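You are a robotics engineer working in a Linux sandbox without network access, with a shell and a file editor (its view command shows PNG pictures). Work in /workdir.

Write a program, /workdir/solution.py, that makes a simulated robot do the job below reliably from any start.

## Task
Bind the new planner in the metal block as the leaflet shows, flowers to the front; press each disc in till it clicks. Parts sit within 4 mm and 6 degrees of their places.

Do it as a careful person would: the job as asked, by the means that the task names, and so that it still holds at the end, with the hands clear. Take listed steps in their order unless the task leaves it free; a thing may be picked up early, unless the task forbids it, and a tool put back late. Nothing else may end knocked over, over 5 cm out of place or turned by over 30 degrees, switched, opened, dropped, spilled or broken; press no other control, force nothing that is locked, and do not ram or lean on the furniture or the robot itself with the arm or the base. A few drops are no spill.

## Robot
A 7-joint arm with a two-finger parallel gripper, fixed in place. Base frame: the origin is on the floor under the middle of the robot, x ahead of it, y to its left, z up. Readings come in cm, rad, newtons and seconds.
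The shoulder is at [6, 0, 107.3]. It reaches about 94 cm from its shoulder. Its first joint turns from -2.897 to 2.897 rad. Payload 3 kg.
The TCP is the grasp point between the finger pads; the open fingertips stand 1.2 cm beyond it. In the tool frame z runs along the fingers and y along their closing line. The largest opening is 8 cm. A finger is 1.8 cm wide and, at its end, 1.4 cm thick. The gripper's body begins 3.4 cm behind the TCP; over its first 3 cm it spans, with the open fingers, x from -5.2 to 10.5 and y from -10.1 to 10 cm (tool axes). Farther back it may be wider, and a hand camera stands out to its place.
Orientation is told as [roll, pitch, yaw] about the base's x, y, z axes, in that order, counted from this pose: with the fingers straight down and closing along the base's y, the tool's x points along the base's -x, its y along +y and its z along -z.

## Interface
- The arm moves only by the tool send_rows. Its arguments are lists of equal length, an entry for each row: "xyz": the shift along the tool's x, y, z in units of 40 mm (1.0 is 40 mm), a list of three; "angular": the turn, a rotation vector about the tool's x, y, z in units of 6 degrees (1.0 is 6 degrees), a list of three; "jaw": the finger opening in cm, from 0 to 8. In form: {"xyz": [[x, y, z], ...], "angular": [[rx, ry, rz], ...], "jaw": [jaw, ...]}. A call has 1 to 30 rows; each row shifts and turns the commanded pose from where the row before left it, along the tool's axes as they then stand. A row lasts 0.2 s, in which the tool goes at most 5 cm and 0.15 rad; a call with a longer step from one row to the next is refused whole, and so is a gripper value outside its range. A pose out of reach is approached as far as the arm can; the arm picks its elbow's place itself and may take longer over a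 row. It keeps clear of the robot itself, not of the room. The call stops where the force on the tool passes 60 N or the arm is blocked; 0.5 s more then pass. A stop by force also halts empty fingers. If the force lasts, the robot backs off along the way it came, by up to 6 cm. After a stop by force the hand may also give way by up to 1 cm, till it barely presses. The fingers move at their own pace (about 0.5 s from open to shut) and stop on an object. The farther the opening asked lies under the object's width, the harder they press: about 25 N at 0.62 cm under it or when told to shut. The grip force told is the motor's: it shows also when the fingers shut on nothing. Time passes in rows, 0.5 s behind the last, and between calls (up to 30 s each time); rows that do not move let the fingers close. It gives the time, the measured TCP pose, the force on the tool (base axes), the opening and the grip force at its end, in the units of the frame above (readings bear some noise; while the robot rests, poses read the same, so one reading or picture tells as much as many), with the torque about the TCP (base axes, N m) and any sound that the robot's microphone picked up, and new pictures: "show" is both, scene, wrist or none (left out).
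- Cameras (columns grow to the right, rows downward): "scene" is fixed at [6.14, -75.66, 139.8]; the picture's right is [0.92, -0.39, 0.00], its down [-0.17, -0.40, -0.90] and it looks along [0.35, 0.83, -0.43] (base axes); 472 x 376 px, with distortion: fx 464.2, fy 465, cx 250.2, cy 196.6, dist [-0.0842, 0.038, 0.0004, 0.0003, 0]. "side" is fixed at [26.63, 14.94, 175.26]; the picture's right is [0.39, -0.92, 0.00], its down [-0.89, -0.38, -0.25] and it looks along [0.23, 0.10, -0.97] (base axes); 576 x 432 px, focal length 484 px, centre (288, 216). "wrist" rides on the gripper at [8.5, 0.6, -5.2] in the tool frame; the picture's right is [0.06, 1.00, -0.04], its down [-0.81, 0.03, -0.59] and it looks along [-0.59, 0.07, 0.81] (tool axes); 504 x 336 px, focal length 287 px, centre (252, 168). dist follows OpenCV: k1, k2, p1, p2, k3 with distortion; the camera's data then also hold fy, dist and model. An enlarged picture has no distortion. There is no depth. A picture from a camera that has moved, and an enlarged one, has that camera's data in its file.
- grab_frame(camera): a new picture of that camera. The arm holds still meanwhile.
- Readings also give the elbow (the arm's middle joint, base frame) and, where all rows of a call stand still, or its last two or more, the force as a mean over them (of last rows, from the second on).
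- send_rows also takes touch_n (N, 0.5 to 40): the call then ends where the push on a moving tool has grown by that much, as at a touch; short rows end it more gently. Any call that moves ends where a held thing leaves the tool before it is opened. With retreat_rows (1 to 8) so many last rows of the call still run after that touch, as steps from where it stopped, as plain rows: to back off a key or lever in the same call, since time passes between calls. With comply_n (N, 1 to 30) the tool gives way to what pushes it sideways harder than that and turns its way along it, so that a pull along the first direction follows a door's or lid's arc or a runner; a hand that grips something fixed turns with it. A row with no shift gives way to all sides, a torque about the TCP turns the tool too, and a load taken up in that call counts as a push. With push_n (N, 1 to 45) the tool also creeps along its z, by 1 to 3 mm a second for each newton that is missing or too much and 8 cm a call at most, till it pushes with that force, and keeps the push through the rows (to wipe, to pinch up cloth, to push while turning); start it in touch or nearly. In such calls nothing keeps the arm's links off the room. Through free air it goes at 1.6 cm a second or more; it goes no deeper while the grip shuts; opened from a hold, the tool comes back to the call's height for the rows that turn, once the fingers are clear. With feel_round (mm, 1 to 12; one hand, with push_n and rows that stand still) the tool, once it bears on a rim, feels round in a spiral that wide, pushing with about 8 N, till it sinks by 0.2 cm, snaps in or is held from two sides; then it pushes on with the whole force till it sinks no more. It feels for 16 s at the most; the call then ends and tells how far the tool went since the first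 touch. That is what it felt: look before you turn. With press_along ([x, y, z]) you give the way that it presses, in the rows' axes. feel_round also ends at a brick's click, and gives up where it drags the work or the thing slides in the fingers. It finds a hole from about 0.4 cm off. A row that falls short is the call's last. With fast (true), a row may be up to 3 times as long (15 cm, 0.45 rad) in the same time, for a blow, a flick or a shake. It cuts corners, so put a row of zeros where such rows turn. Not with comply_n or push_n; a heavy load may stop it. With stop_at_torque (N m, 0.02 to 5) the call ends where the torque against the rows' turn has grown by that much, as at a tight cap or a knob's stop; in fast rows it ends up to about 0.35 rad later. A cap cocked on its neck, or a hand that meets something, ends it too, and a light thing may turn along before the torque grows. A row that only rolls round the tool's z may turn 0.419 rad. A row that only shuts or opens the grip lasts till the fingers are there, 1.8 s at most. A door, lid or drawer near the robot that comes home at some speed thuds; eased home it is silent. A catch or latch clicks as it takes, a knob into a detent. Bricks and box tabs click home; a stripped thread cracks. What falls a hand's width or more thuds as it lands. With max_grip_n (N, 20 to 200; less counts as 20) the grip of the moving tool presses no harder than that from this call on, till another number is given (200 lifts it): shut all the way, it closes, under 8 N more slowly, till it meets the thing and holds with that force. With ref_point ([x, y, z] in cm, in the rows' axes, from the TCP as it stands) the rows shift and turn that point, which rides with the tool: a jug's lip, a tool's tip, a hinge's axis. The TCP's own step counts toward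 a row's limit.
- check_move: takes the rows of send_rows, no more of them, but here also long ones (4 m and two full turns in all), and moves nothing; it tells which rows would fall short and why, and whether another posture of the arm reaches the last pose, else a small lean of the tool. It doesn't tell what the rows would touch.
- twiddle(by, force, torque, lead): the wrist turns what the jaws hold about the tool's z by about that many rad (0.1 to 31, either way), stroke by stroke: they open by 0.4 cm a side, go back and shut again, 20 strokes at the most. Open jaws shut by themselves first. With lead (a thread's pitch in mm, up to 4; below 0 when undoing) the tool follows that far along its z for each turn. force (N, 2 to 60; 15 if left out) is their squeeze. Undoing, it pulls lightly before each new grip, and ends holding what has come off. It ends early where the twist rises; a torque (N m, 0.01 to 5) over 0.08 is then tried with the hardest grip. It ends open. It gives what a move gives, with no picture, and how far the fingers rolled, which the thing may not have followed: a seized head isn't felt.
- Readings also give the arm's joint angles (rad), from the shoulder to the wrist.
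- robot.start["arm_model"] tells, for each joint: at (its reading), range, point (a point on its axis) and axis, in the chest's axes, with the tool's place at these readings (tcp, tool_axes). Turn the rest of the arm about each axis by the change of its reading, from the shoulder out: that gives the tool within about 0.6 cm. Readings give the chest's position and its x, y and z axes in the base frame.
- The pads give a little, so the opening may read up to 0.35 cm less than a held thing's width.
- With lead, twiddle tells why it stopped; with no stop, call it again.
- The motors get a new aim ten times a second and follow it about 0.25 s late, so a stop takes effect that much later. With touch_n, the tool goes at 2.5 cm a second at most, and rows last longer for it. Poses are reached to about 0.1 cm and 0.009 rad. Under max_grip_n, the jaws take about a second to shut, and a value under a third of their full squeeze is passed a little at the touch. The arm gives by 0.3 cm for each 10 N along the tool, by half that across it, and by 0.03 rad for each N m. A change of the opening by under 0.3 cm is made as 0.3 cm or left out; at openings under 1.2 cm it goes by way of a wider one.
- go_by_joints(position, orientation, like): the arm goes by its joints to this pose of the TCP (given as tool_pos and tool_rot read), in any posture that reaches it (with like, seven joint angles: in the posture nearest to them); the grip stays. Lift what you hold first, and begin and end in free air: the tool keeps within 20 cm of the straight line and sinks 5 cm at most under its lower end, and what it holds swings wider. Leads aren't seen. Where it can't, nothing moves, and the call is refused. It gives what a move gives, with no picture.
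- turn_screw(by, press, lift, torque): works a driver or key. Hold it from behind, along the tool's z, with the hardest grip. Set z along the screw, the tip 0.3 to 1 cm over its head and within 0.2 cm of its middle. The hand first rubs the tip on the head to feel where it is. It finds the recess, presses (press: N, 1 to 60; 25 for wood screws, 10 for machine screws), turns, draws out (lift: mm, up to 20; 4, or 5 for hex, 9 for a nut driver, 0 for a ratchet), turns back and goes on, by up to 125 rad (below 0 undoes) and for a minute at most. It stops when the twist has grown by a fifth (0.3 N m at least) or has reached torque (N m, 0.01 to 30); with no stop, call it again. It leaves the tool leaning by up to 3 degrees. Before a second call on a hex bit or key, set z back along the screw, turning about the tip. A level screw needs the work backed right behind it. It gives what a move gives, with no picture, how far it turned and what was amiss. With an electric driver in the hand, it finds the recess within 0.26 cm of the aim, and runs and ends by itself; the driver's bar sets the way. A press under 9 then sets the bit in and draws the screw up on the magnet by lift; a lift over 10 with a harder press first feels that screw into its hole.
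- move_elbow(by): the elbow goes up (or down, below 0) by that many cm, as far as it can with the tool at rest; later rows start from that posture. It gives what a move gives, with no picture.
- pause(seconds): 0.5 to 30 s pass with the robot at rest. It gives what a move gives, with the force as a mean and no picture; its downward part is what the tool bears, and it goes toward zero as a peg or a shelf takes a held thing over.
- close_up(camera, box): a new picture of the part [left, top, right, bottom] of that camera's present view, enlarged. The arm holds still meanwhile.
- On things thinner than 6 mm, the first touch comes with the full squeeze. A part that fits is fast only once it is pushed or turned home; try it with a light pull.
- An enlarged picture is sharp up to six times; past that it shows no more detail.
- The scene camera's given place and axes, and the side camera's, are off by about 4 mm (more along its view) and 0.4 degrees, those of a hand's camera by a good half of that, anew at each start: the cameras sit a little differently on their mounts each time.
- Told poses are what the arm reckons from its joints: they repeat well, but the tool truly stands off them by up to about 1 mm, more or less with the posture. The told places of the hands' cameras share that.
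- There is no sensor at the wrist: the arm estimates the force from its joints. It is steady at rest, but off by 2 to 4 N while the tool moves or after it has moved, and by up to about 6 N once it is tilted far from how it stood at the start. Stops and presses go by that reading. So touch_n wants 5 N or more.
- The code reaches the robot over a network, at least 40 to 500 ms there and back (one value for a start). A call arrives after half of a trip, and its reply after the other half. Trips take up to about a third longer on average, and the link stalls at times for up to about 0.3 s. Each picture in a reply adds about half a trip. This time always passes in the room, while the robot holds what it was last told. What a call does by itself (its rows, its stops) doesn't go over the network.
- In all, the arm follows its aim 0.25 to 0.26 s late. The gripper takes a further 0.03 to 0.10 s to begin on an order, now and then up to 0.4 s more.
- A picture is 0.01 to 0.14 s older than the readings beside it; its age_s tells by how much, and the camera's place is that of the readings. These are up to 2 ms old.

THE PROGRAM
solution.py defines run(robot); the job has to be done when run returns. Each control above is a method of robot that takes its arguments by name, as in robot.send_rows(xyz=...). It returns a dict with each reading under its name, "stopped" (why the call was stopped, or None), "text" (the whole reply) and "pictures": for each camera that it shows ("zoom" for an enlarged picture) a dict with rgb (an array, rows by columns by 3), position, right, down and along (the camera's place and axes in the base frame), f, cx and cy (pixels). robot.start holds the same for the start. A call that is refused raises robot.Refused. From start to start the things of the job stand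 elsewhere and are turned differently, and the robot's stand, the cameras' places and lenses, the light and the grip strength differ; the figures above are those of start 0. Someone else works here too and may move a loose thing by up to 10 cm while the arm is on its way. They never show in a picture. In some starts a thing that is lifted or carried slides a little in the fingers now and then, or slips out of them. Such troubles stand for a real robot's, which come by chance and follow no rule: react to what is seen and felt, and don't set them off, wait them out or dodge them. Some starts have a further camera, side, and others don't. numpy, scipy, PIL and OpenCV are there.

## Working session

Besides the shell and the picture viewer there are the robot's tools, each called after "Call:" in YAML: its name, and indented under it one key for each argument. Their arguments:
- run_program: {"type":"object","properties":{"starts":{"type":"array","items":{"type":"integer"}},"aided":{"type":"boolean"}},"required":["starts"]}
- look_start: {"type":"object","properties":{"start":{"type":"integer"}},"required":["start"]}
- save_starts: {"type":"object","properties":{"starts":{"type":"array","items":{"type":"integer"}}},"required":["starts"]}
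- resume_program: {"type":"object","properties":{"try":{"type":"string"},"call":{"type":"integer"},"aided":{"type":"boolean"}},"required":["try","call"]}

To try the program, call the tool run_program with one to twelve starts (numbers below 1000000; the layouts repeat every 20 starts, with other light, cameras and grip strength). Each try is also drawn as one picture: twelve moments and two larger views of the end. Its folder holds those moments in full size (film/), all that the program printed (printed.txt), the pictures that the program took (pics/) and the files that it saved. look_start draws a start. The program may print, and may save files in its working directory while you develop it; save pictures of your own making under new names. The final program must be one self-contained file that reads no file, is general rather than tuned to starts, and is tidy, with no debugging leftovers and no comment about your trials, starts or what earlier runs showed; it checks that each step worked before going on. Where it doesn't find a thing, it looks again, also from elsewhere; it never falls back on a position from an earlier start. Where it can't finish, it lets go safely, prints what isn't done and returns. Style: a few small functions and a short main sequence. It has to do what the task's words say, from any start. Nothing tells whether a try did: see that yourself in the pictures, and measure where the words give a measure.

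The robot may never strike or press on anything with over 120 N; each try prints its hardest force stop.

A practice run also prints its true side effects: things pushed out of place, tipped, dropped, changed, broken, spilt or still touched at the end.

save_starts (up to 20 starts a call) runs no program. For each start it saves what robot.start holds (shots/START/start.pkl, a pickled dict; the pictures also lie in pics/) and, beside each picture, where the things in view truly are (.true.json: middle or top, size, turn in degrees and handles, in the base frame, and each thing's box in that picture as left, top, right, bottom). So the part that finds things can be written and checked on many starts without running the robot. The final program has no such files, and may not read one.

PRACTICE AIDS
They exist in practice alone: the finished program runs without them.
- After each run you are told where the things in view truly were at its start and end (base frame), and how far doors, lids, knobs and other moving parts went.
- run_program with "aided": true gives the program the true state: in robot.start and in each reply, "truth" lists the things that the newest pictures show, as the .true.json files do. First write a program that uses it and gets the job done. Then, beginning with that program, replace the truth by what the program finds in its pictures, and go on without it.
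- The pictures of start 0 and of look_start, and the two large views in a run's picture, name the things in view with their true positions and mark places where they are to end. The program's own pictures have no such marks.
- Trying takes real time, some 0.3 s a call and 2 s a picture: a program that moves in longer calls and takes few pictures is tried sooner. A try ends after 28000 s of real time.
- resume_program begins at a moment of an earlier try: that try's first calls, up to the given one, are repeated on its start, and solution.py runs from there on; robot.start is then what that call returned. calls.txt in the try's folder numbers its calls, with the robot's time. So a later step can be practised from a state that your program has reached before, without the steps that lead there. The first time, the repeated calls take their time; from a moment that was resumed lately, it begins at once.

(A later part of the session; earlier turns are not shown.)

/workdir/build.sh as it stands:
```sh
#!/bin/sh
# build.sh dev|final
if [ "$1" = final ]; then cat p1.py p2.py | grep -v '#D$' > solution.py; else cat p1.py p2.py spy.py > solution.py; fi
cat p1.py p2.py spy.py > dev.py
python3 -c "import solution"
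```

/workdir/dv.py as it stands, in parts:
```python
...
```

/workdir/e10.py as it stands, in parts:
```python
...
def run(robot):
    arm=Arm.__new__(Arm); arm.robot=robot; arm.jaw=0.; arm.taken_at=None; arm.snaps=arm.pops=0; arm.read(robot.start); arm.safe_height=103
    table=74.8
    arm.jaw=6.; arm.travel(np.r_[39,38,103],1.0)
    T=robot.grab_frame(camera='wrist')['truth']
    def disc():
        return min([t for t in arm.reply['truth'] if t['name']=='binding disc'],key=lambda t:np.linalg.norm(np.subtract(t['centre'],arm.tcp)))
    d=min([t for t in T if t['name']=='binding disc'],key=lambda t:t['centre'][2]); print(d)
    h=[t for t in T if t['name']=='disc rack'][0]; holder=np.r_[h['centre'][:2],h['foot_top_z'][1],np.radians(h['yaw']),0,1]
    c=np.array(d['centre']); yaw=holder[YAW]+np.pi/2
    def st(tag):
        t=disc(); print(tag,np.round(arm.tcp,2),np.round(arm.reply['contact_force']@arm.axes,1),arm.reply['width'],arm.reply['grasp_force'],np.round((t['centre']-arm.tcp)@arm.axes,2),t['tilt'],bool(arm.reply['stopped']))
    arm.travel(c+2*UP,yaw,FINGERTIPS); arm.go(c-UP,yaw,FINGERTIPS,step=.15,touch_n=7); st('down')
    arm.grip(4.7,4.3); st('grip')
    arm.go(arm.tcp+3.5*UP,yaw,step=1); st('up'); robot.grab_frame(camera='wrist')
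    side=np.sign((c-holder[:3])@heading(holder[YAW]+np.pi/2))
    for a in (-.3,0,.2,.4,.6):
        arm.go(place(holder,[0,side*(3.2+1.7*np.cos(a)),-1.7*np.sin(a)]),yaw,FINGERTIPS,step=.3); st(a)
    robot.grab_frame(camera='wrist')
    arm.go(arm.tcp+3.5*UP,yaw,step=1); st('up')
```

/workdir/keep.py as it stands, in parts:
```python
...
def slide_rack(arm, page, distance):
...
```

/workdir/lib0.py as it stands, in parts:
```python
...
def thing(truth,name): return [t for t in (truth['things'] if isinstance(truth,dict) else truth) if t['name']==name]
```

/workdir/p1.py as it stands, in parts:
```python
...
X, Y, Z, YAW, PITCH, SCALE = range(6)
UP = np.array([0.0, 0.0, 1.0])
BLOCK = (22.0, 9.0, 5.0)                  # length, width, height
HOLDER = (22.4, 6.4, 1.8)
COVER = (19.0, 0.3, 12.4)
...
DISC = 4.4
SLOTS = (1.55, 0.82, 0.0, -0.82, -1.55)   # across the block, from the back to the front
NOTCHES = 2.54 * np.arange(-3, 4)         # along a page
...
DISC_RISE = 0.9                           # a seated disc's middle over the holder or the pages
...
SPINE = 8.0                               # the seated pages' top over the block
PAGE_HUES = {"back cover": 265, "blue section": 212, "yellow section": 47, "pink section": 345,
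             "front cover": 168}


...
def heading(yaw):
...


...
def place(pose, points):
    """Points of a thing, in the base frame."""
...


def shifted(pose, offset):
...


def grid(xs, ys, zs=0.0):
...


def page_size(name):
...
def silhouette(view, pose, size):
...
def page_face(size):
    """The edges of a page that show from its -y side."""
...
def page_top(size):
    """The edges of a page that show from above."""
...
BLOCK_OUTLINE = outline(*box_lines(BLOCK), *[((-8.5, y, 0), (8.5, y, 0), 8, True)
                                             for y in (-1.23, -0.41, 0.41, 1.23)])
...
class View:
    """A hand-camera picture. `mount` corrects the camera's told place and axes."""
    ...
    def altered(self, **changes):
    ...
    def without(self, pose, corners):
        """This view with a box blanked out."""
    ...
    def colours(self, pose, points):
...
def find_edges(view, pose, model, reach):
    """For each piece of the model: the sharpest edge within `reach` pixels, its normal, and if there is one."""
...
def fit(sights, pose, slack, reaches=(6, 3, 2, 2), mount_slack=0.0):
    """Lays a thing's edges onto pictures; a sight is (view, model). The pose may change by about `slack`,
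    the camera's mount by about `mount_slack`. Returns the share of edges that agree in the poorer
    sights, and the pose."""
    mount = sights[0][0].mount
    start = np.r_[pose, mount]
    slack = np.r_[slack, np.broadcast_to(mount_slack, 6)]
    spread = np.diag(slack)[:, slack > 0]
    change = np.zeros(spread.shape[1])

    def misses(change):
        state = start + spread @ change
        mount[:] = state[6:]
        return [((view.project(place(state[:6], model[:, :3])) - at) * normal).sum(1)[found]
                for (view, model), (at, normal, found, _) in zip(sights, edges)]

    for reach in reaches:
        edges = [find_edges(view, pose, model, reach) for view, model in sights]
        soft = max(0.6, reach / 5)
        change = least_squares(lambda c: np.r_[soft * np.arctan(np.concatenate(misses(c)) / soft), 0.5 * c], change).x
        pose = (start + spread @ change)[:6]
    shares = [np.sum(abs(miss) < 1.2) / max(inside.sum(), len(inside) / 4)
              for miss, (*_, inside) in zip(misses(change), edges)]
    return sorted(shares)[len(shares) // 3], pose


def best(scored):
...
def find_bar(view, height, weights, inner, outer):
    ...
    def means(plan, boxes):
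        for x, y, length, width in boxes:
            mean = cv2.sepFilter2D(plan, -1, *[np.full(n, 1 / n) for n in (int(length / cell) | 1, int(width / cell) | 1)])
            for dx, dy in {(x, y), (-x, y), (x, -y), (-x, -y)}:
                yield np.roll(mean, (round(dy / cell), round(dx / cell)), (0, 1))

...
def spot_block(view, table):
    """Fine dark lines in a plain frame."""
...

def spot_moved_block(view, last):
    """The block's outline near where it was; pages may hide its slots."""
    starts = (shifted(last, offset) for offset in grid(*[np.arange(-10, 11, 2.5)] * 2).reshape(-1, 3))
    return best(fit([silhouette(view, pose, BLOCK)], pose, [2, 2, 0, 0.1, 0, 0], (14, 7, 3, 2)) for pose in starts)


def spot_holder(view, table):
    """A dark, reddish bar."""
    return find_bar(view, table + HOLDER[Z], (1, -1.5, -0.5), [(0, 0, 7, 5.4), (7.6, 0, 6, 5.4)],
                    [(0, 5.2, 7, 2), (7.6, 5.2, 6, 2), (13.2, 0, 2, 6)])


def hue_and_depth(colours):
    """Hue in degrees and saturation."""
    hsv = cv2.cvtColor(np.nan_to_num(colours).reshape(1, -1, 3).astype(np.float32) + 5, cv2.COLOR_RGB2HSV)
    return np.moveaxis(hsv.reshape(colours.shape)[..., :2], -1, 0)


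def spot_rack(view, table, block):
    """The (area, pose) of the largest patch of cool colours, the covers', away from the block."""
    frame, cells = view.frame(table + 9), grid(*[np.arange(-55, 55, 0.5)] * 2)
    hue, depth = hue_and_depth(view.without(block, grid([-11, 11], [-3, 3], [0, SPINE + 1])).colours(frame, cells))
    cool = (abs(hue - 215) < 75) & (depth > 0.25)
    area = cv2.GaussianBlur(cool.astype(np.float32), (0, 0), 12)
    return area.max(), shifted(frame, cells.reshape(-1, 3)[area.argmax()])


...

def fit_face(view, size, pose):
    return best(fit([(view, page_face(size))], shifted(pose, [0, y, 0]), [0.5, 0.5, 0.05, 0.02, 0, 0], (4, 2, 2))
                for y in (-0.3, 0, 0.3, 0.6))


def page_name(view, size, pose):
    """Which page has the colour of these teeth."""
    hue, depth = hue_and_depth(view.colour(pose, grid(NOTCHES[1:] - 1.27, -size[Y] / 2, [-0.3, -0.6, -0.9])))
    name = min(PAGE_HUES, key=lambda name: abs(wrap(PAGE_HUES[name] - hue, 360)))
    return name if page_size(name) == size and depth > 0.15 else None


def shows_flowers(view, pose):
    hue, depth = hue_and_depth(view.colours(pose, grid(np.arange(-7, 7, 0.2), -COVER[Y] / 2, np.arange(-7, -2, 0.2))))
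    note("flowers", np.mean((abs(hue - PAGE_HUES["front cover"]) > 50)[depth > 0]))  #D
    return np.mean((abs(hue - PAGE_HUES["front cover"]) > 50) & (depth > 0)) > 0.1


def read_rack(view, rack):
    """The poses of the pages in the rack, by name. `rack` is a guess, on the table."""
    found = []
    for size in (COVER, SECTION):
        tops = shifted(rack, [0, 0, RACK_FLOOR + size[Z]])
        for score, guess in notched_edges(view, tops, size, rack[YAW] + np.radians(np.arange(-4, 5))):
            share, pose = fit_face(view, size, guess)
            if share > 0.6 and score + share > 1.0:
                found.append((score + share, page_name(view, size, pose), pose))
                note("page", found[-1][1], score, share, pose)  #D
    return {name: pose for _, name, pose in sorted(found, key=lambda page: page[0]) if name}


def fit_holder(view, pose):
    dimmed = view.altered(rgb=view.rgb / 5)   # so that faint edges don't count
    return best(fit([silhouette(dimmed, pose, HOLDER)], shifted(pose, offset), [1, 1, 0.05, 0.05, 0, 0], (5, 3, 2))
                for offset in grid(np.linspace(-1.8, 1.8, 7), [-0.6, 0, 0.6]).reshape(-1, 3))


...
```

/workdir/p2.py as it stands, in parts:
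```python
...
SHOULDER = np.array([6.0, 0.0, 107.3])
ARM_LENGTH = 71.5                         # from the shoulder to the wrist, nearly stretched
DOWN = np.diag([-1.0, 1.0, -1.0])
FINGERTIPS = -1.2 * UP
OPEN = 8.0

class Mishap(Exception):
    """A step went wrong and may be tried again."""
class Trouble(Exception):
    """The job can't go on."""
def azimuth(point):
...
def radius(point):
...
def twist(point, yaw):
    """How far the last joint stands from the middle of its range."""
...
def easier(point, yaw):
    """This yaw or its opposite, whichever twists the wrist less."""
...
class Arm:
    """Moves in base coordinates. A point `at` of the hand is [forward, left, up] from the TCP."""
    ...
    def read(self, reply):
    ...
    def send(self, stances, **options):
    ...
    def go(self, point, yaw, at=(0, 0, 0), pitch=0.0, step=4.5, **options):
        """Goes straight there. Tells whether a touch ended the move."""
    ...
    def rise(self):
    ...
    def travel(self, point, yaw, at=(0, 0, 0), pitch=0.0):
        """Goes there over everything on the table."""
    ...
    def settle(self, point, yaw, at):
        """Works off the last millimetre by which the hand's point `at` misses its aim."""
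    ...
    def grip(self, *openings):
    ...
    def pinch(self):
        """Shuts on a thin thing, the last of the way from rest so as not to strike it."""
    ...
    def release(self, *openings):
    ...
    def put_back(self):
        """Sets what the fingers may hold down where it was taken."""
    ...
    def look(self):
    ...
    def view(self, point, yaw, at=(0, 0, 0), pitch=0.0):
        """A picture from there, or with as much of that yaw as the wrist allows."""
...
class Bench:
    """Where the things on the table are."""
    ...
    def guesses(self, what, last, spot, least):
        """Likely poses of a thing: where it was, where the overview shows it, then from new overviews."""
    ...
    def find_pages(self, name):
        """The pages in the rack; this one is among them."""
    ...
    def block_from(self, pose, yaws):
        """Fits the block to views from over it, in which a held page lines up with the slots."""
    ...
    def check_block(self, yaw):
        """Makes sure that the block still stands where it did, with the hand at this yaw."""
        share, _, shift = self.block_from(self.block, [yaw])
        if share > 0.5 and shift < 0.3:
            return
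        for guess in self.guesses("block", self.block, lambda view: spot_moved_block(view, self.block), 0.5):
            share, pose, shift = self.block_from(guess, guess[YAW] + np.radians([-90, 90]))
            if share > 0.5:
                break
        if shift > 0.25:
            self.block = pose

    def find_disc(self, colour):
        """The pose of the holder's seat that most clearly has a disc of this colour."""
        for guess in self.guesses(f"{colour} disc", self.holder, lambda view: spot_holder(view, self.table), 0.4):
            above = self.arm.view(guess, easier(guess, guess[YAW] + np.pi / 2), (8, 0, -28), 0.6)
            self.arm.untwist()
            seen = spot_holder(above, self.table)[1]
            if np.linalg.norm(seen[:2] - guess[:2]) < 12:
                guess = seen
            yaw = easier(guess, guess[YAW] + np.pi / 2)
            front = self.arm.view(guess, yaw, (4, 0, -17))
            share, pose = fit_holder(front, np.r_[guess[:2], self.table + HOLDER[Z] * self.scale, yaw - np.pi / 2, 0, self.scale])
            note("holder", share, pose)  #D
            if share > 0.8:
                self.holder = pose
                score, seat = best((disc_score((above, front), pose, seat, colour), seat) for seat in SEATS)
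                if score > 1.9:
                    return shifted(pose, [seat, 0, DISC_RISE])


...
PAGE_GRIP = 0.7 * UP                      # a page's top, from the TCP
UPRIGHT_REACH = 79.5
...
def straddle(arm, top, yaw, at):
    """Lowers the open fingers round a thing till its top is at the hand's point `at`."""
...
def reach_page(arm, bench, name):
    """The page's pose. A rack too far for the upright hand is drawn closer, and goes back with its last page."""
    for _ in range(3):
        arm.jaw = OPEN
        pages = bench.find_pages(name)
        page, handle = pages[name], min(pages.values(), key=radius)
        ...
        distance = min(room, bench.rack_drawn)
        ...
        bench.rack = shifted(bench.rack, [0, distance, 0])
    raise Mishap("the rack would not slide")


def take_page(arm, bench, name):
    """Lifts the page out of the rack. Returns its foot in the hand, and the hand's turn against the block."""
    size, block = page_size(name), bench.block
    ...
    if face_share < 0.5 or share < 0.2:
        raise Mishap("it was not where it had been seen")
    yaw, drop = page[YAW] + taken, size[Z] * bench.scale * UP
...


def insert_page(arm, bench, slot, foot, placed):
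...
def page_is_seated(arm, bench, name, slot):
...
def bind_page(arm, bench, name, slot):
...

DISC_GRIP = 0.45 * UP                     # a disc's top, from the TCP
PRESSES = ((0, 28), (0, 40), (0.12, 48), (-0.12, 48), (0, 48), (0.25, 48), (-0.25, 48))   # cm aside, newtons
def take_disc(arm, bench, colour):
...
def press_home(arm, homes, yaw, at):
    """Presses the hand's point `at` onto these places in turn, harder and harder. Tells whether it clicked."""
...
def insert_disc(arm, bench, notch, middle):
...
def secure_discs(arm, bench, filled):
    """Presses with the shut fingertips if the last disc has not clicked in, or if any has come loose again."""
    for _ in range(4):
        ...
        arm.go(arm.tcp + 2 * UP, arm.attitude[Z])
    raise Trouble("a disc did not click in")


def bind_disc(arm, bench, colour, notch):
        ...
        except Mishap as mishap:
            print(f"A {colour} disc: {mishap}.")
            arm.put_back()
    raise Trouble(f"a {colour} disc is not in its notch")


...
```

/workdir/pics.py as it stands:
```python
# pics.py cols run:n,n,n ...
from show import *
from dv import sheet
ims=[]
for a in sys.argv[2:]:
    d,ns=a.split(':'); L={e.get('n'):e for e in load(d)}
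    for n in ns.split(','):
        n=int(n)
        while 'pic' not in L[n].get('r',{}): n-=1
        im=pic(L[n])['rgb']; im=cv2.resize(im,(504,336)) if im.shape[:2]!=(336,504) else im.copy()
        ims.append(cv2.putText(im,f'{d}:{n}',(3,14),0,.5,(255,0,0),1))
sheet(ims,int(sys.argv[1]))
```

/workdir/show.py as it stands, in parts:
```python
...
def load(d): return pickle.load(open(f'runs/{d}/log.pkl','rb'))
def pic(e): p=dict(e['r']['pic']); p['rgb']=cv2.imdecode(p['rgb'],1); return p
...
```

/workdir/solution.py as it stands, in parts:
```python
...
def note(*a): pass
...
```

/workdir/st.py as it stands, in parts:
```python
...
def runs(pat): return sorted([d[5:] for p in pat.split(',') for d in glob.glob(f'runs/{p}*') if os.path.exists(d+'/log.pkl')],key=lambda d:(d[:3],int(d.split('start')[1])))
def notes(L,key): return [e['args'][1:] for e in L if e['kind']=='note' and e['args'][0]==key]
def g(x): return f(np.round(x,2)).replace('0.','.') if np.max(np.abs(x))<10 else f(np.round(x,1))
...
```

```bash
cd /workdir; sed -i 's/^DISC_GRIP = 0.45 \* UP /DISC_GRIP = 0.25 * UP /' p2.py && python3 - <<'E'
from st import *
S=[]
for d in runs('015,016,017,024,025,028'):
    L=load(d); n=0
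    for e in L:
        n=e.get('n',n)
        if e['kind']=='note' and e['args'][0]=='check block': a=e['args']; S.append((a[1],np.abs(a[2]).max()+9.7*abs(a[3]),d,n))
print(len(S)); print([(round(s[0],2),round(s[1],2),s[2][:3]+s[2][9:],s[3]) for s in sorted(S)[:14]])
print([(round(s[0],2),round(s[1],2),s[2][:3]+s[2][9:],s[3]) for s in sorted(S,key=lambda s:-s[1])[:8]])
E
python3 pics.py 3 031_start232:51,55,63,65 031_start231:53,310
```

```text
657
[(np.float64(0.85), np.float64(0.04), '016136', 199), (np.float64(0.85), np.float64(0.05), '028136', 184), (np.float64(0.85), np.float64(0.09), '017136', 203), (np.float64(0.86), np.float64(0.05), '024136', 197), (np.float64(0.88), np.float64(0.02), '025209', 59), (np.float64(0.88), np.float64(0.03), '025209', 138), (np.float64(0.88), np.float64(0.05), '025217', 97), (np.float64(0.88), np.float64(0.05), '025207', 205), (np.float64(0.88), np.float64(0.06), '025209', 216), (np.float64(0.88), np.float64(0.06), '017158', 138), (np.float64(0.88), np.float64(0.07), '015122', 166), (np.float64(0.89), np.float64(0.05), '015122', 95), (np.float64(0.89), np.float64(0.08), '017158', 103), (np.float64(0.89), np.float64(0.06), '017158', 178)]
[(np.float64(1.0), np.float64(0.3), '016130', 171), (np.float64(1.0), np.float64(0.29), '016130', 126), (np.float64(1.0), np.float64(0.25), '017157', 140), (np.float64(1.0), np.float64(0.25), '028157', 164), (np.float64(1.0), np.float64(0.24), '024157', 127), (np.float64(1.0), np.float64(0.23), '024202', 207), (np.float64(1.0), np.float64(0.23), '028157', 131), (np.float64(1.0), np.float64(0.22), '024157', 95)]
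```

View /workdir/v/m.png

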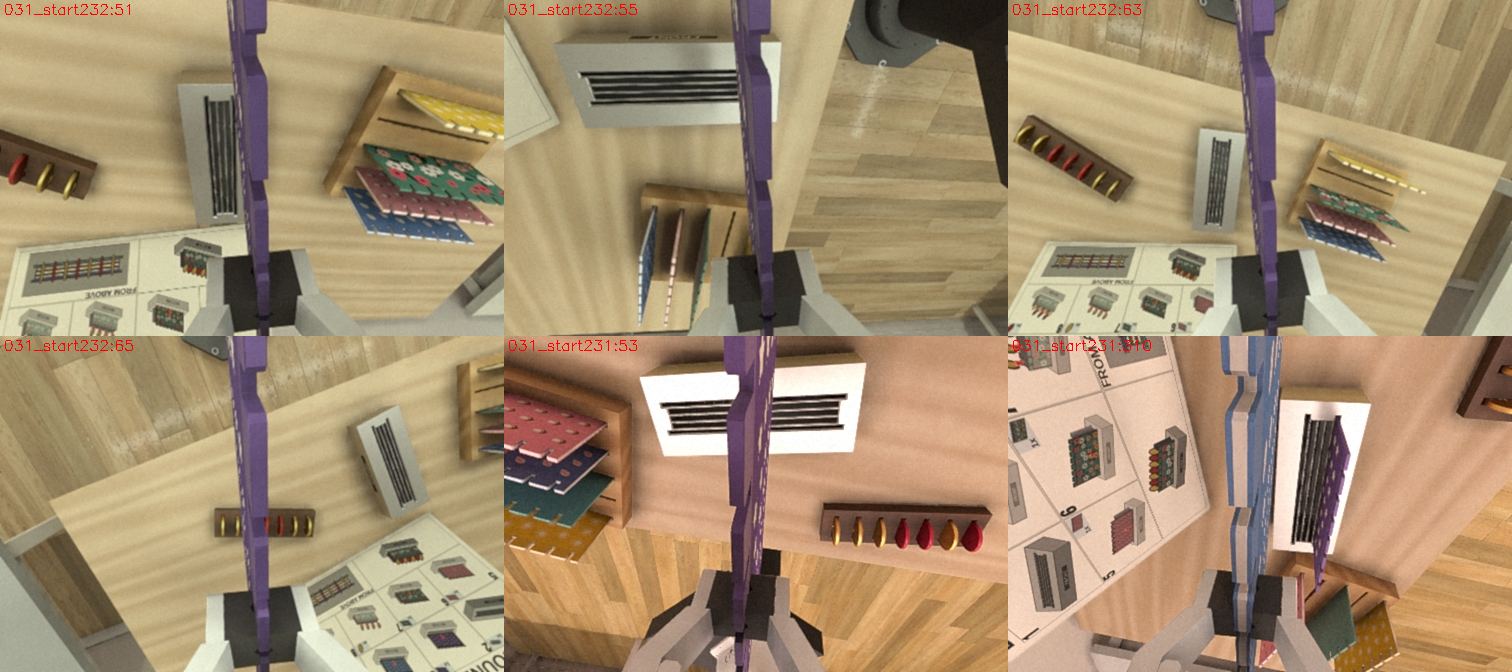

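```bash
cd /workdir && python3 - <<'E'
s=open('p1.py').read()
old=s[s.index('def spot_moved_block'):s.index('def spot_holder')]
new='''def spot_moved_block(view, last):
    """The block's whole outline near where it was; pages may hide its slots."""
    starts = [shifted(last, offset) for offset in grid(*[np.arange(-10, 11, 2.5)] * 2).reshape(-1, 3)]
    fits = [fit([silhouette(view, pose, BLOCK)], pose, [2, 2, 0, 0.1, 0, 0], (14, 7, 3, 2)) for pose in starts]
    return best(seen for seen in fits if np.isfinite(view.colours(seen[1], grid([-12, 12], [-5, 5]))).all())


'''
s=s.replace(old,new); open('p1.py','w').write(s)
s=open('p2.py').read()
s=s.replace('''        if share > 0.5 and shift < 0.3:
            return
        for guess in self.guesses("block", self.block, lambda view: spot_moved_block(view, self.block), 0.5):
            share, pose, shift = self.block_from(guess, guess[YAW] + np.radians([-90, 90]))
            if share > 0.5:
''','''        if share > 0.75 and shift < 0.3:
            return
        self.overview = []
        for guess in self.guesses("block", self.block, lambda view: spot_moved_block(view, self.block), 0.5):
            share, pose, shift = self.block_from(guess, guess[YAW] + np.radians([-90, 90]))
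            if share > 0.7:
''')
open('p2.py','w').write(s)
E
./build.sh dev; cat > t21.py <<'E'
from st import *
import time
rng=np.random.default_rng(0)
for d,ns in (('031_start232',range(61,68,2)),('031_start232',range(73,82,2)),('028_start157',range(485,492,2)),('028_start157',range(499,508,2)),('028_start224',range(315,322,2)),('028_start224',range(329,338,2))):
    L=load(d); b=notes(L,'block')[-1]; block=b[1]; w=notes(L,'white')[-1][0]; E={e.get('n'):e for e in L}
    V=[View(pic(E[n]),b[2].copy(),w) for n in ns if 'pic' in E[n]['r']]; o=[]
    for k in range(5):
        q=block.copy(); q[:3]+=rng.uniform(2,10)*heading(rng.uniform(0,7)); q[3]+=rng.uniform(-.3,.3); t=time.time()
        sc,p=best(spot_moved_block(v,q) for v in V); o.append(f"{g(sc)}/{g(np.linalg.norm((p-block)[:2]))}")
    print(d,len(V),*o,round(time.time()-t))
E
python3 t21.py; python3 - <<'E'
from st import *
for d in runs('015,016,017,024,025,028,031'):
    L=load(d); k=0;o=[]
    for e in L:
        if e['kind']=='grab_frame': k+=1
        if e['kind']=='note':
            if e['args'][0]=='check block' and k==2: o.append(g(e['args'][1]))
            k=0
    if o: print(d,o)
E
```

```text
031_start232 4 .92/.59 .71/.81 .92/.59 .92/.59 .79/10.5 8
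031_start232 5 .71/.48 .67/2.83 .71/2.65 .71/3. .71/2.65 8
028_start157 4 .9/.38 .83/.98 .65/13. .9/.38 .83/.98 7
028_start157 5 .94/.3 .94/.3 .71/2.65 .94/.3 .94/.3 9
015_start107 ['1.', '1.']
015_start114 ['.92', '.95', '1.']
015_start119 ['.95', '.95']
015_start122 ['.92', '.89', '.92', '.88', '.92', '1.', '1.', '1.', '1.', '1.', '1.', '1.']
015_start123 ['1.', '1.']
015_start124 ['1.', '1.']
015_start125 ['1.', '1.', '1.', '1.', '1.', '1.', '1.', '1.', '1.', '1.', '1.', '1.']
016_start120 ['.92', '.92', '.92', '.9', '.92', '1.', '1.', '1.', '1.', '1.', '1.', '1.']
016_start124 ['1.', '.97', '.97', '1.', '1.', '1.', '.9', '.9', '.95', '.95', '.95', '.9']
016_start127 ['.97', '.92', '.95', '.98', '.97', '1.', '1.', '1.', '1.', '1.', '1.', '1.']
016_start128 ['1.', '1.', '1.', '1.', '1.', '1.', '1.', '1.', '1.', '1.', '1.', '1.']
016_start129 ['.96', '.97', '.93', '.96', '.97', '1.']
016_start130 ['1.', '1.', '1.', '1.', '1.', '1.', '1.', '1.', '1.', '1.', '1.', '1.']
016_start131 ['1.', '1.', '1.', '1.', '1.', '1.', '1.', '1.', '1.', '1.', '1.', '1.']
016_start132 ['1.', '1.', '1.', '1.', '1.']
016_start133 ['1.', '1.', '1.', '1.', '1.', '1.']
016_start134 ['1.', '1.', '1.', '1.', '1.', '1.', '1.', '1.', '1.', '1.', '1.', '1.']
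016_start136 ['1.', '1.', '1.', '1.', '.85', '.95', '1.', '1.', '1.', '1.', '1.', '1.']
016_start139 ['1.', '1.', '1.', '1.', '1.', '1.', '1.', '1.', '1.', '1.', '1.', '1.']
017_start129 ['.96', '.93', '.96', '.93', '.96', '1.', '1.', '1.', '1.', '1.', '1.', '1.']
017_start132 ['1.', '1.', '1.', '1.', '1.', '1.', '1.', '1.', '1.', '1.', '1.', '1.']
017_start133 ['1.', '1.', '1.', '1.', '1.', '1.', '1.', '1.', '1.', '1.', '1.', '1.']
017_start136 ['1.', '1.', '1.', '1.', '.85', '1.']
017_start143 ['1.', '1.', '1.', '1.', '1.', '1.']
017_start146 ['.95', '1.', '.92', '.93', '.97', '1.', '1.', '1.', '1.', '1.', '1.', '1.']
017_start157 ['1.', '1.', '1.', '1.', '1.', '1.']
017_start158 ['.95', '.89', '.88', '.89', '.95', '1.', '1.', '.95', '.9', '.95', '.95', '.95']
031_start228 ['.05', '.95', '.25', '.86', '.19', '1.']
031_start229 ['.24', '.95', '.33', '.9', '.19', '1.']
031_start231 ['.62', '.6', '.29', '.57', '.15', '.2', '.55']
031_start232 ['.2', '.32', '.2', '.5']
031_start233 ['.48', '.95', '.3', '.85', '.32', '.8']
031_start234 ['.15', '.95', '.29', '.9', '.25', '1.']Traceback (most recent call last):
  File "/workdir/t21.py", line 9, in <module>
    sc,p=best(spot_moved_block(v,q) for v in V); o.append(f"{g(sc)}/{g(np.linalg.norm((p-block)[:2]))}")
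                                                                                       ~^~~~~~
TypeError: unsupported operand type(s) for -: 'NoneType' and 'float'
```

```bash
cd /workdir; python3 ev.py 014,015,016,017,024,025,028,031 2>/dev/null| grep -o '[a-z]*-slide@[0-9]*([^)]*)\[[^]]*\]' | sed 's/-slide@[0-9]*([^)]*)//' | sort | tr '\n' ' '
```

```text
ba[-. -.7] ba[-.2 -.3] ba[.7 .5] bl[-.6 .] bl[-.6 .] bl[.3 .2] bl[.3 .] fr[-. .] fr[-.1 -.5] fr[-.1 -.5] fr[-.1 -1.7] fr[-.2 .1] fr[-.3 .] fr[.1 -.] go[-. -.1] go[-. -.3] go[-. -.3] go[-. -.4] go[-. -.4] go[-. -.6] go[-. .6] go[-.1 -.4] go[-.1 -.4] go[-.1 .7] go[. -.3] go[. -.3] go[. -.6] go[.1 -.3] go[.1 -.] go[.1 .7] go[.1 .] go[.1 .] go[.2 1.1] re[-. -.5] re[-. -.5] re[-.1 -.5] re[-.1 -.7] re[-.1 -.8] re[. .4] re[. .4] re[.1 -.4] re[.1 -.5] re[.1 1.1] re[.3 -.1] re[.3 -.1] re[.3 .] ye[-. -.6] ye[-. -.6] ye[-.1 -.4] ye[-.4 .] ye[. -.3] ye[. -.3] ye[. -.3] ye[. -.4] 
```

```bash
cd /workdir && ./build.sh final && wc solution.py && awk 'length>116{print FILENAME": "FNR": "length": "$0}' p1.py p2.py | grep -v '#D$'; python3 -m pyflakes solution.py 2>&1 | head
```

```text
  833  4812 38203 solution.py
p1.py: 74: 117:     """A box's four sides as they stand out against the table: at its top, or at its foot where they face the eye."""
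p1.py: 202: 118:         change = least_squares(lambda c: np.r_[soft * np.arctan(np.concatenate(misses(c)) / soft), 0.5 * c], change).x
p1.py: 221: 123:             mean = cv2.sepFilter2D(plan, -1, *[np.full(n, 1 / n) for n in (int(length / cell) | 1, int(width / cell) | 1)])
p1.py: 304: 118:     hue, depth = hue_and_depth(view.colours(pose, grid(np.arange(-7, 7, 0.2), -COVER[Y] / 2, np.arange(-7, -2, 0.2))))
p2.py: 44: 117:     """The TCP and attitude that bring the hand's point `at` to `point`, leaning out only as far as reach demands."""
p2.py: 104: 120:             count = int(max(np.linalg.norm(tcp - self.tcp) / step, np.linalg.norm(attitude - self.attitude) / 0.13)) + 1
p2.py: 120: 118:                 self.read(self.robot.go_by_joints(position=self.reply["tool_pos"], orientation=self.reply["tool_rot"],
p2.py: 202: 118:                 self.overview = [self.arm.view(SHOULDER + reach * heading(a) + 17 * UP, a, pitch=0.35) for a in sweep]
p2.py: 203: 122:             score, pose = best(seen for seen in map(spot, self.overview) if seen[0] > least and 42 < radius(seen[1]) < 90)
p2.py: 224: 117:             label = {side: flanks[side].colour(pose, grid(np.arange(-4, 4.1, 0.5), side * 4.5, [-3, -2.5, -2])).sum()
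p2.py: 291: 130:             share, pose = fit_holder(front, np.r_[guess[:2], self.table + HOLDER[Z] * self.scale, yaw - np.pi / 2, 0, self.scale])
p2.py: 349: 124:     taken, placed = min(ways, key=lambda way: twist(page, page[YAW] + way[0]) ** 8 + twist(block, block[YAW] + way[1]) ** 8)
p2.py: 352: 125:     share, page = fit([(front, page_face(size)), (arm.look(), page_top(size))], page, [0.5, 0.5, 0.2, 0.02, 0, 0], (4, 2, 2))
p2.py: 424: 117:     share, _ = fit([silhouette(arm.look(), bench.holder, HOLDER)], bench.holder, [0.2, 0.2, 0.1, 0.01, 0, 0], (3, 2))
python3.13: No module named pyflakes
```

```bash
cd /workdir && python3 - <<'E'
from st import *
from lib0 import thing
import collections
G=collections.defaultdict(list); B=[]
for d in runs('016,017,024,025,028'):
    L=load(d); b=notes(L,'block')[-1][1]
    for e in L:
        if e['kind']=='grab_frame': T=e['r']['truth']; n=e['n']
        if e['kind']=='note' and e['args'][0]=='seated':
            _,name,sh,err,nm=e['args']; t=thing(T,name)
            ok=bool(t) and np.linalg.norm(np.subtract(t[0]['centre'][:2],b[:2]))<2 and t[0]['foot_top_z'][1]<b[2]+8.5*b[5]
            (G[name] if ok else B).append((round(float(sh),2),round(float(np.linalg.norm(err)),2),nm==name,d[:3]+'_'+d[9:],n))
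for k,v in G.items(): print(k,len(v),sorted(v)[:4],'maxerr',sorted(x[1] for x in v)[-3:],'wrongname',sum(not x[2] for x in v))
print(sorted(B)[::-1])
F=sorted(round(float(a[0]),2) for d in runs('016,017,024,025,028') for a in notes(load(d),'flowers')); print([x for x in F if x<.1][-4:],[x for x in F if x>=.1][:4])
E
```

```text
back cover 56 [(0.63, 0.02, True, '028_226', 74), (0.63, 0.38, True, '024_143', 72), (0.68, 0.2, True, '025_219', 64), (0.71, 0.22, True, '024_205', 67)] maxerr [0.38, 0.38, 0.39] wrongname 0
blue section 56 [(0.63, 0.18, True, '016_130', 106), (0.68, 0.13, True, '016_133', 114), (0.71, 0.08, True, '024_136', 100), (0.74, 0.09, True, '028_136', 100)] maxerr [0.18, 0.22, 0.24] wrongname 0
yellow section 56 [(0.74, 0.22, True, '017_136', 144), (0.84, 0.14, True, '024_4', 153), (0.89, 0.08, True, '016_139', 136), (0.89, 0.2, True, '028_224', 132)] maxerr [0.2, 0.22, 0.22] wrongname 0
pink section 56 [(0.68, 0.29, True, '028_226', 186), (0.74, 0.15, True, '025_206', 168), (0.76, 0.23, True, '016_139', 173), (0.84, 0.07, True, '017_146', 181)] maxerr [0.23, 0.25, 0.29] wrongname 0
front cover 55 [(0.47, 0.03, True, '025_212', 221), (0.53, 0.11, True, '016_130', 227), (0.55, 0.07, True, '024_136', 210), (0.58, 0.09, True, '024_202', 218)] maxerr [0.41, 0.46, 0.5] wrongname 0
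[(0.39, 0.14, False, '024_4', 181), (0.34, 0.26, False, '024_214', 112), (0.32, 0.16, False, '024_214', 91), (0.26, 0.35, False, '024_4', 86), (0.24, 0.16, False, '025_213', 179), (0.21, 0.19, False, '025_203', 156), (0.18, 0.22, False, '024_143', 208), (0.18, 0.2, False, '024_143', 155)]
[] [0.31, 0.31, 0.34, 0.34]
```

```bash
cd /workdir && cp p1.py p1_031.py && cp p2.py p2_031.py && python3 - <<'E'
def rep(s,a,b):
    assert s.count(a)==1,(s.count(a),a); return s.replace(a,b)
def between(s,a,b,new):
    i=s.index(a); j=s.index(b,i) if b else len(s); return s[:i]+new+s[j:]
s=open('p1.py').read()
s=rep(s,'''    """A box's four sides as they stand out against the table: at its top, or at its foot where they face the eye."""''',
 '''    """A box's four sides against the table: at its top, or at its foot where they face the eye."""''')
s=rep(s,'''    for reach in reaches:
        edges = [find_edges(view, pose, model, reach) for view, model in sights]
        soft = max(0.6, reach / 5)
        change = least_squares(lambda c: np.r_[soft * np.arctan(np.concatenate(misses(c)) / soft), 0.5 * c], change).x
''','''    def costs(change, soft):
        return np.r_[soft * np.arctan(np.concatenate(misses(change)) / soft), 0.5 * change]

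    for reach in reaches:
        edges = [find_edges(view, pose, model, reach) for view, model in sights]
        change = least_squares(costs, change, args=[max(0.6, reach / 5)]).x
''')
s=rep(s,'''        for x, y, length, width in boxes:
            mean = cv2.sepFilter2D(plan, -1, *[np.full(n, 1 / n) for n in (int(length / cell) | 1, int(width / cell) | 1)])
''','''        for x, y, *size in boxes:
            counts = [int(extent / cell) | 1 for extent in size]
            mean = cv2.sepFilter2D(plan, -1, *[np.full(n, 1 / n) for n in counts])
''')
s=between(s,'def shows_flowers','def read_rack','''def shows_flowers(view, pose):
    """Whether the front cover's -y side has other colours than its own."""
    face = grid(np.arange(-7, 7, 0.2), -COVER[Y] / 2, np.arange(-7, -2, 0.2))
    hue, depth = hue_and_depth(view.colours(pose, face))
    note("flowers", np.mean((abs(hue - PAGE_HUES["front cover"]) > 50)[depth > 0]))  #D
    return np.mean((abs(hue - PAGE_HUES["front cover"]) > 50) & (depth > 0)) > 0.1


''')
s=rep(s,'''    hue, depth = hue_and_depth(view.without(block, grid([-11, 11], [-3, 3], [0, SPINE + 1])).colours(frame, cells))
''','''    rest = view.without(block, grid([-11, 11], [-3, 3], [0, SPINE + 1]))
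    hue, depth = hue_and_depth(rest.colours(frame, cells))
''')
s=rep(s,'''def fit_face(view, size, pose):
    return best(fit([(view, page_face(size))], shifted(pose, [0, y, 0]), [0.5, 0.5, 0.05, 0.02, 0, 0], (4, 2, 2))
                for y in (-0.3, 0, 0.3, 0.6))
''','''def fit_face(view, size, pose):
    starts = [shifted(pose, [0, y, 0]) for y in (-0.3, 0, 0.3, 0.6)]
    return best(fit([(view, page_face(size))], start, [0.5, 0.5, 0.05, 0.02, 0, 0], (4, 2, 2)) for start in starts)
''')
s=rep(s,'''    return best(fit([silhouette(dimmed, pose, HOLDER)], shifted(pose, offset), [1, 1, 0.05, 0.05, 0, 0], (5, 3, 2))
                for offset in grid(np.linspace(-1.8, 1.8, 7), [-0.6, 0, 0.6]).reshape(-1, 3))
''','''    starts = [shifted(pose, offset) for offset in product(np.linspace(-1.8, 1.8, 7), [-0.6, 0, 0.6], [0])]
    return best(fit([silhouette(dimmed, pose, HOLDER)], start, [1, 1, 0.05, 0.05, 0, 0], (5, 3, 2))
                for start in starts)
''')
s=rep(s,'''    starts = [shifted(last, offset) for offset in grid(*[np.arange(-10, 11, 2.5)] * 2).reshape(-1, 3)]
''','''    starts = [shifted(last, [x, y, 0]) for x, y in product(np.arange(-10, 11, 2.5), repeat=2)]
''')
s=rep(s,'''PAGE_HUES = {"back cover": 265, "blue section": 212, "yellow section": 47, "pink section": 345,
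             "front cover": 168}
''','''
# In the leaflet's order: the pages with their hues, then the discs with their notches.
PAGE_HUES = {"back cover": 265, "blue section": 212, "yellow section": 47, "pink section": 345, "front cover": 168}
DISCS = [("gold", notch) for notch in NOTCHES[0::2]] + [("red", notch) for notch in NOTCHES[1::2]]
''')
s=s.replace('hue_and_depth','hue_saturation').replace('hue, depth =','hue, saturation =').replace('(depth > ','(saturation > ').replace('[depth > 0]','[saturation > 0]').replace('and depth > 0.15','and saturation > 0.15')
s=rep(s,'"""Hue in degrees and saturation."""','"""Hues in degrees, and saturations from 0 to 1."""')
open('p1.py','w').write(s)

s=open('p2.py').read()
s=rep(s,'''DOWN = np.diag([-1.0, 1.0, -1.0])
FINGERTIPS = -1.2 * UP
''','''TOOL_AXES = np.diag([-1.0, 1.0, -1.0])    # in the hand's forward, left and up
FINGERTIPS = -1.2 * UP                    # from the TCP
''').replace('DOWN @','TOOL_AXES @')
s=rep(s,'''that bring the hand's point `at` to `point`, leaning out only as far as reach demands."""''','''that bring the hand's point `at` to `point`; it leans only as reach demands."""')
s=rep(s,'''    def send(self, stances, **options):
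''','''    def send(self, stances, **options):
        """Runs through these (TCP, hand axes), a row each."""
''')
s=rep(s,'''            count = int(max(np.linalg.norm(tcp - self.tcp) / step, np.linalg.norm(attitude - self.attitude) / 0.13)) + 1
''','''            distance, angle = np.linalg.norm(tcp - self.tcp), np.linalg.norm(attitude - self.attitude)
            count = int(max(distance / step, angle / 0.13)) + 1
''')
s=rep(s,'''                self.read(self.robot.go_by_joints(position=self.reply["tool_pos"], orientation=self.reply["tool_rot"],
                                                  like=joints.tolist()))
''','''                self.read(self.robot.go_by_joints(
                    position=self.reply["tool_pos"], orientation=self.reply["tool_rot"], like=joints.tolist()))
''')
s=rep(s,'''                self.overview = [self.arm.view(SHOULDER + reach * heading(a) + 17 * UP, a, pitch=0.35) for a in sweep]
            score, pose = best(seen for seen in map(spot, self.overview) if seen[0] > least and 42 < radius(seen[1]) < 90)
''','''                self.overview = [self.arm.view(SHOULDER + reach * heading(yaw) + 17 * UP, yaw, pitch=0.35)
                                 for yaw in sweep]
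            score, pose = best((score, pose) for score, pose in map(spot, self.overview)
                               if score > least and 42 < radius(pose) < 90)
''')
s=between(s,'    def measure_block','    def spot_rack','''    def circle_block(self, pose):
        """Views from all sides, and among them those of the block's -y and +y flanks."""
        views, level = [], {}
        for quarter in sorted((-1, 0, 1, 2), key=lambda k: twist(pose, pose[YAW] + k * np.pi / 2)):
            yaw = pose[YAW] + quarter * np.pi / 2
            if quarter % 2:
                views.append(self.arm.view(pose, yaw, (8, 0, -26), 0.6))
            level[quarter] = self.arm.view(pose, yaw, (4 * (quarter % 2), 0, -13))
        return [*views, *level.values()], (level[1], level[-1])

    def measure_block(self):
        """Finds the block's pose and front, and from it the table's height, the camera's mount and its white."""
        arm = self.arm
        for pose in self.guesses("block", None, lambda view: spot_block(view, self.table), 0.5):
            views, flanks = self.circle_block(pose)
            sights = [(view, BLOCK_OUTLINE) for view in views]
            arm.mount[:] = 0
            _, pose = fit(sights, pose, [2, 2, 2, 0.1, 0, 0.05], (24, 16))
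            share, pose = fit(sights, pose, [1, 1, 1, 0.05, 0, 0.05], (16, 8, 4, 2, 2), MOUNT_SLACK)
            front, back = (label_brightness(view, pose, side) for view, side in zip(flanks, (-1, 1)))
            note("block", share, pose, arm.mount, {-1: front, 1: back})  #D
            if share > 0.6 and abs(front - back) > 0.12:
                break
        pose[YAW] += np.pi * (back < front)
        self.block, self.scale = pose, pose[SCALE]
        self.table = pose[Z] - BLOCK[Z] * self.scale
        grey = np.array([view.colour(pose, grid(np.arange(-9, 10), [-3.2, 3.2])) for view in views])
        arm.white = np.median(grey / grey.mean(1, keepdims=True), 0)
        note("white", arm.white)  #D
        self.overview = [view.altered(rgb=view.rgb / arm.white) for view in self.overview]
        arm.safe_height = self.table + 29

''')
s=rep(s,'''OPEN = 8.0
''','''OPEN = 8.0
MOUNT_SLACK = [0.25, 0.25, 0.35, 0.005, 0.005, 0.005]   # how far the camera's told place and axes may be off
''')
s=rep(s,'''            share, pose = fit_holder(front, np.r_[guess[:2], self.table + HOLDER[Z] * self.scale, yaw - np.pi / 2, 0, self.scale])
''','''            height = self.table + HOLDER[Z] * self.scale
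            share, pose = fit_holder(front, np.r_[guess[:2], height, yaw - np.pi / 2, 0, self.scale])
''')
s=rep(s,'''        self.rack_drawn = 0.0
''','''        self.rack_drawn = 0.0                 # how far the rack has been drawn closer
''')
s=between(s,'def reach_page','def insert_page','''def slide_rack(arm, bench, page, distance):
    """Slides the rack away from the robot (or closer, below 0), with the fingers loosely round this page."""
    yaw = easier(page, page[YAW])
    arm.jaw = 2.4
    arm.travel(page, yaw, -4 * UP)
    straddle(arm, page, yaw, PAGE_GRIP)
    arm.grip(0.7)
    arm.go(shifted(page, [0, distance + 0.5 * np.sign(distance), 0]), yaw, PAGE_GRIP, step=0.4, touch_n=15)
    arm.grip(3.4)
    arm.rise()
    bench.rack_drawn -= distance
    bench.rack = shifted(bench.rack, [0, distance, 0])


def reach_page(arm, bench, name):
    """The page's pose. A rack too far for the upright hand is drawn closer, and goes back with its last page."""
    for _ in range(3):
        arm.rise()
        arm.jaw = OPEN
        pages = bench.find_pages(name)
        page, farthest = pages[name], max(map(radius, pages.values()))
        room = (UPRIGHT_REACH - 1 - farthest) / max(np.sin(azimuth(page) - page[YAW]), 0.6)
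        distance = min(room, bench.rack_drawn)
        if radius(page) < UPRIGHT_REACH and (name != "front cover" or distance < 1.5):
            return page
        slide_rack(arm, bench, min(pages.values(), key=radius), distance)
    raise Mishap("the rack would not slide")


def face_page(arm, size, rough):
    """A close view of a page's face, and its pose there. The notches repeat, so their neighbours are tried too."""
    front = arm.view(rough, rough[YAW] + np.pi / 2, (6, 0, -11))
    share, page = fit_face(front, size, rough)
    rival_share, rival = best(fit_face(front, size, shifted(page, [x, 0, 0])) for x in NOTCHES[[2, 4]])
    share, page = fit_face(front, size, rival if rival_share > share + 0.1 else page)
    front.share = share  #D
    if share < 0.5:
        raise Mishap("it was not where it had been seen")
    return front, page


def take_page(arm, bench, name):
    """Lifts the page out of the rack. Returns its foot in the hand, and the hand's turn against the block."""
    size, block = page_size(name), bench.block
    front, page = face_page(arm, size, reach_page(arm, bench, name))
    ways = [(taken, placed) for taken, placed in product((0, np.pi), repeat=2)
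            if name != "front cover" or (taken == placed) == shows_flowers(front, page)]
    taken, placed = min(ways, key=lambda way: twist(page, page[YAW] + way[0]) ** 8
                        + twist(block, block[YAW] + way[1]) ** 8)
    arm.jaw = 2.4
    arm.travel(page, page[YAW] + taken, -7 * UP)
    sights = [(front, page_face(size)), (arm.look(), page_top(size))]
    share, page = fit(sights, page, [0.5, 0.5, 0.2, 0.02, 0, 0], (4, 2, 2))
    note("edge", front.share, share, page)  #D
    if share < 0.2:
        raise Mishap("it was not where it had been seen")
    yaw, drop = page[YAW] + taken, size[Z] * bench.scale * UP
    straddle(arm, page, yaw, PAGE_GRIP)
    arm.settle(page[:3] - drop, yaw, PAGE_GRIP - drop)
    arm.pinch()
    foot = (page[:3] - drop - arm.tcp) @ arm.axes * [1, 0, 1]
    arm.go(arm.tcp + 3.6 * UP, yaw, step=1)
    return foot, placed


''')
s=rep(s,'''def insert_page(arm, bench, slot, foot, placed):
''','''def insert_page(arm, bench, slot, foot, placed):
    """Lowers the page into its slot till the fingers near the other pages, and lets it slide home."""
''')
s=rep(s,'''NUDGES = ((0, 0), (0, 0), (0, 0.13), (0, -0.13), (0.25, 0), (-0.25, 0), (0, 0.26), (0, -0.26), (0.5, 0), (-0.5, 0))
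''','''NUDGES = ((0, 0), (0, 0), (0, 0.13), (0, -0.13), (0.25, 0), (-0.25, 0),   # along and across a slot, try by try
          (0, 0.26), (0, -0.26), (0.5, 0), (-0.5, 0))
''')
s=rep(s,'''UPRIGHT_REACH = 79.5
''','''UPRIGHT_REACH = 79.5                      # with the fingers straight down
''')
s=between(s,'def page_is_seated','def bind_page','''def page_is_seated(arm, bench, name, slot):
    """Looks, if need be from two places, whether this page stands at home in its slot."""
    size, home = page_size(name), shifted(bench.block, [0, slot, SPINE])
    arm.rise()
    arm.jaw = OPEN
    for at in ((5, 0, -12), (6, 2, -9)):
        view = arm.view(home, home[YAW] + np.pi / 2, at)
        share, pose = fit([(view, page_face(size))], home, [0.3, 0.02, 0.3, 0, 0, 0], (3, 2, 2))
        note("seated", name, share, pose - home, page_name(view, size, pose))  #D
        if share > 0.42 and np.linalg.norm(pose - home) < 0.8 and page_name(view, size, pose) == name:
            return name != "front cover" or shows_flowers(view, pose)
    return False


''')
s=rep(s,'''def take_disc(arm, bench, colour):
''','''def take_disc(arm, bench, colour):
    """Lifts a disc of this colour out of the holder. Returns its middle in the hand."""
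''')
s=rep(s,'''    share, _ = fit([silhouette(arm.look(), bench.holder, HOLDER)], bench.holder, [0.2, 0.2, 0.1, 0.01, 0, 0], (3, 2))
''','''    sight = silhouette(arm.look(), bench.holder, HOLDER)
    share, _ = fit([sight], bench.holder, [0.2, 0.2, 0.1, 0.01, 0, 0], (3, 2))
''')
s=between(s,'def secure_discs',None,'''def secure_discs(arm, bench):
    """Presses with the shut fingertips if the last disc has not clicked in, or if any has come loose again."""
    tops = [shifted(bench.block, [notch, 0, SPINE + DISC_RISE + DISC / 2]) for notch in bench.filled[::-1]]
    for _ in range(len(tops) + 3):
        if arm.snaps - arm.pops >= len(tops):
            return
        note("fingertips")  #D
        arm.grip(0)
        if not press_home(arm, tops if arm.pops else tops[:1], bench.across(), FINGERTIPS):
            break
        arm.go(arm.tcp + 2 * UP, bench.across())
    raise Trouble("a disc did not click in")


def bind_disc(arm, bench, colour, notch):
    for _ in range(4):
        try:
            if notch not in bench.filled:
                insert_disc(arm, bench, notch, take_disc(arm, bench, colour))
            return secure_discs(arm, bench)
        except Mishap as mishap:
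            print(f"A {colour} disc: {mishap}.")
            arm.put_back()
    raise Trouble(f"a {colour} disc is not in its notch")


# ---------------------------------------------------------------- the job

def run(robot):
    arm = Arm(robot)
    bench = Bench(arm)
    left = [*PAGE_HUES, *(f"{colour} disc" for colour, _ in DISCS)]
    try:
        bench.measure_block()
        for name, slot in zip(PAGE_HUES, SLOTS):
            note("PAGE", name)  #D
            bind_page(arm, bench, name, slot)
            del left[0]
        for colour, notch in DISCS:
            note("DISC", colour, notch)  #D
            bind_disc(arm, bench, colour, notch)
            del left[0]
    except (Trouble, robot.Refused) as trouble:
        print(f"Stopped: {trouble}. Not done: {', '.join(left)}.")
        arm.put_back()
    arm.rise()
    arm.jaw = arm.jaw and OPEN  #D
    arm.view(bench.block, bench.across(), (8, 0, -28), 0.6)  #D
''')
s=between(s,'def insert_disc','def secure_discs','''def insert_disc(arm, bench, notch, middle):
    bench.check_block(bench.across())
    home, yaw = shifted(bench.block, [notch, 0, SPINE + DISC_RISE]), bench.across()
    arm.travel(place(home, [0, 0, 4]), yaw, middle)
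    press_home(arm, [home], yaw, middle)
    arm.release(1.0)
    arm.go(place(home, [0, 0, 4]), yaw, FINGERTIPS, step=1)
    bench.filled.append(notch)


''')
s=rep(s,'''        self.overview = []

    def guesses''','''        self.filled = []                      # the notches that have a disc
        self.overview = []

    def across(self):
        """The hand's yaw at which a held disc stands across the pages."""
        return easier(self.block, self.block[YAW] + np.pi / 2)

    def guesses''')
open('p2.py','w').write(s)
s=open('p1.py').read()
s=rep(s,'def spot_holder','''def label_brightness(view, block, side):
    """The middle of a flank against its ends; the front's label is dark."""
    middle, ends = (view.colour(block, grid(xs, side * BLOCK[Y] / 2, [-3, -2.5, -2])).sum()
                    for xs in (np.arange(-4, 4.1, 0.5), [-8, -7, 7, 8]))
    return middle / (ends + 1)


def spot_holder''')
open('p1.py','w').write(s)
E
./build.sh final && awk 'length>116{print FNR": "length": "$0}' solution.py; grep -n 'depth\|note(' solution.py
```

```text
74: 117:     """A box's four sides as they stand out against the table: at its top, or at its foot where they face the eye."""
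202: 118:         change = least_squares(lambda c: np.r_[soft * np.arctan(np.concatenate(misses(c)) / soft), 0.5 * c], change).x
221: 123:             mean = cv2.sepFilter2D(plan, -1, *[np.full(n, 1 / n) for n in (int(length / cell) | 1, int(width / cell) | 1)])
304: 118:     hue, depth = hue_and_depth(view.colours(pose, grid(np.arange(-7, 7, 0.2), -COVER[Y] / 2, np.arange(-7, -2, 0.2))))
380: 117:     """The TCP and attitude that bring the hand's point `at` to `point`, leaning out only as far as reach demands."""
440: 120:             count = int(max(np.linalg.norm(tcp - self.tcp) / step, np.linalg.norm(attitude - self.attitude) / 0.13)) + 1
456: 118:                 self.read(self.robot.go_by_joints(position=self.reply["tool_pos"], orientation=self.reply["tool_rot"],
537: 118:                 self.overview = [self.arm.view(SHOULDER + reach * heading(a) + 17 * UP, a, pitch=0.35) for a in sweep]
538: 122:             score, pose = best(seen for seen in map(spot, self.overview) if seen[0] > least and 42 < radius(seen[1]) < 90)
558: 117:             label = {side: flanks[side].colour(pose, grid(np.arange(-4, 4.1, 0.5), side * 4.5, [-3, -2.5, -2])).sum()
622: 130:             share, pose = fit_holder(front, np.r_[guess[:2], self.table + HOLDER[Z] * self.scale, yaw - np.pi / 2, 0, self.scale])
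679: 124:     taken, placed = min(ways, key=lambda way: twist(page, page[YAW] + way[0]) ** 8 + twist(block, block[YAW] + way[1]) ** 8)
682: 125:     share, page = fit([(front, page_face(size)), (arm.look(), page_top(size))], page, [0.5, 0.5, 0.2, 0.02, 0, 0], (4, 2, 2))
749: 117:     share, _ = fit([silhouette(arm.look(), bench.holder, HOLDER)], bench.holder, [0.2, 0.2, 0.1, 0.01, 0, 0], (3, 2))
254:def hue_and_depth(colours):
263:    hue, depth = hue_and_depth(view.without(block, grid([-11, 11], [-3, 3], [0, SPINE + 1])).colours(frame, cells))
264:    cool = (abs(hue - 215) < 75) & (depth > 0.25)
298:    hue, depth = hue_and_depth(view.colour(pose, grid(NOTCHES[1:] - 1.27, -size[Y] / 2, [-0.3, -0.6, -0.9])))
300:    return name if page_size(name) == size and depth > 0.15 else None
304:    hue, depth = hue_and_depth(view.colours(pose, grid(np.arange(-7, 7, 0.2), -COVER[Y] / 2, np.arange(-7, -2, 0.2))))
305:    return np.mean((abs(hue - PAGE_HUES["front cover"]) > 50) & (depth > 0)) > 0.1
335:    seen = "gold" if wrap(hue_and_depth(crown)[0], 360) > 17 else "red"
696:    yaw, depth = bench.block[YAW] + placed, -foot[Z] - SPINE * bench.scale - 1.45
704:            arm.go(mouth - depth * UP, yaw, foot, step=0.2, touch_n=9)
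705:        if arm.tcp[Z] + foot[Z] < mouth[Z] - depth + 0.3:  File "<stdin>", line 315
    def spot_holder''')
                   ^
SyntaxError: unterminated triple-quoted string literal (detected at line 316)
```

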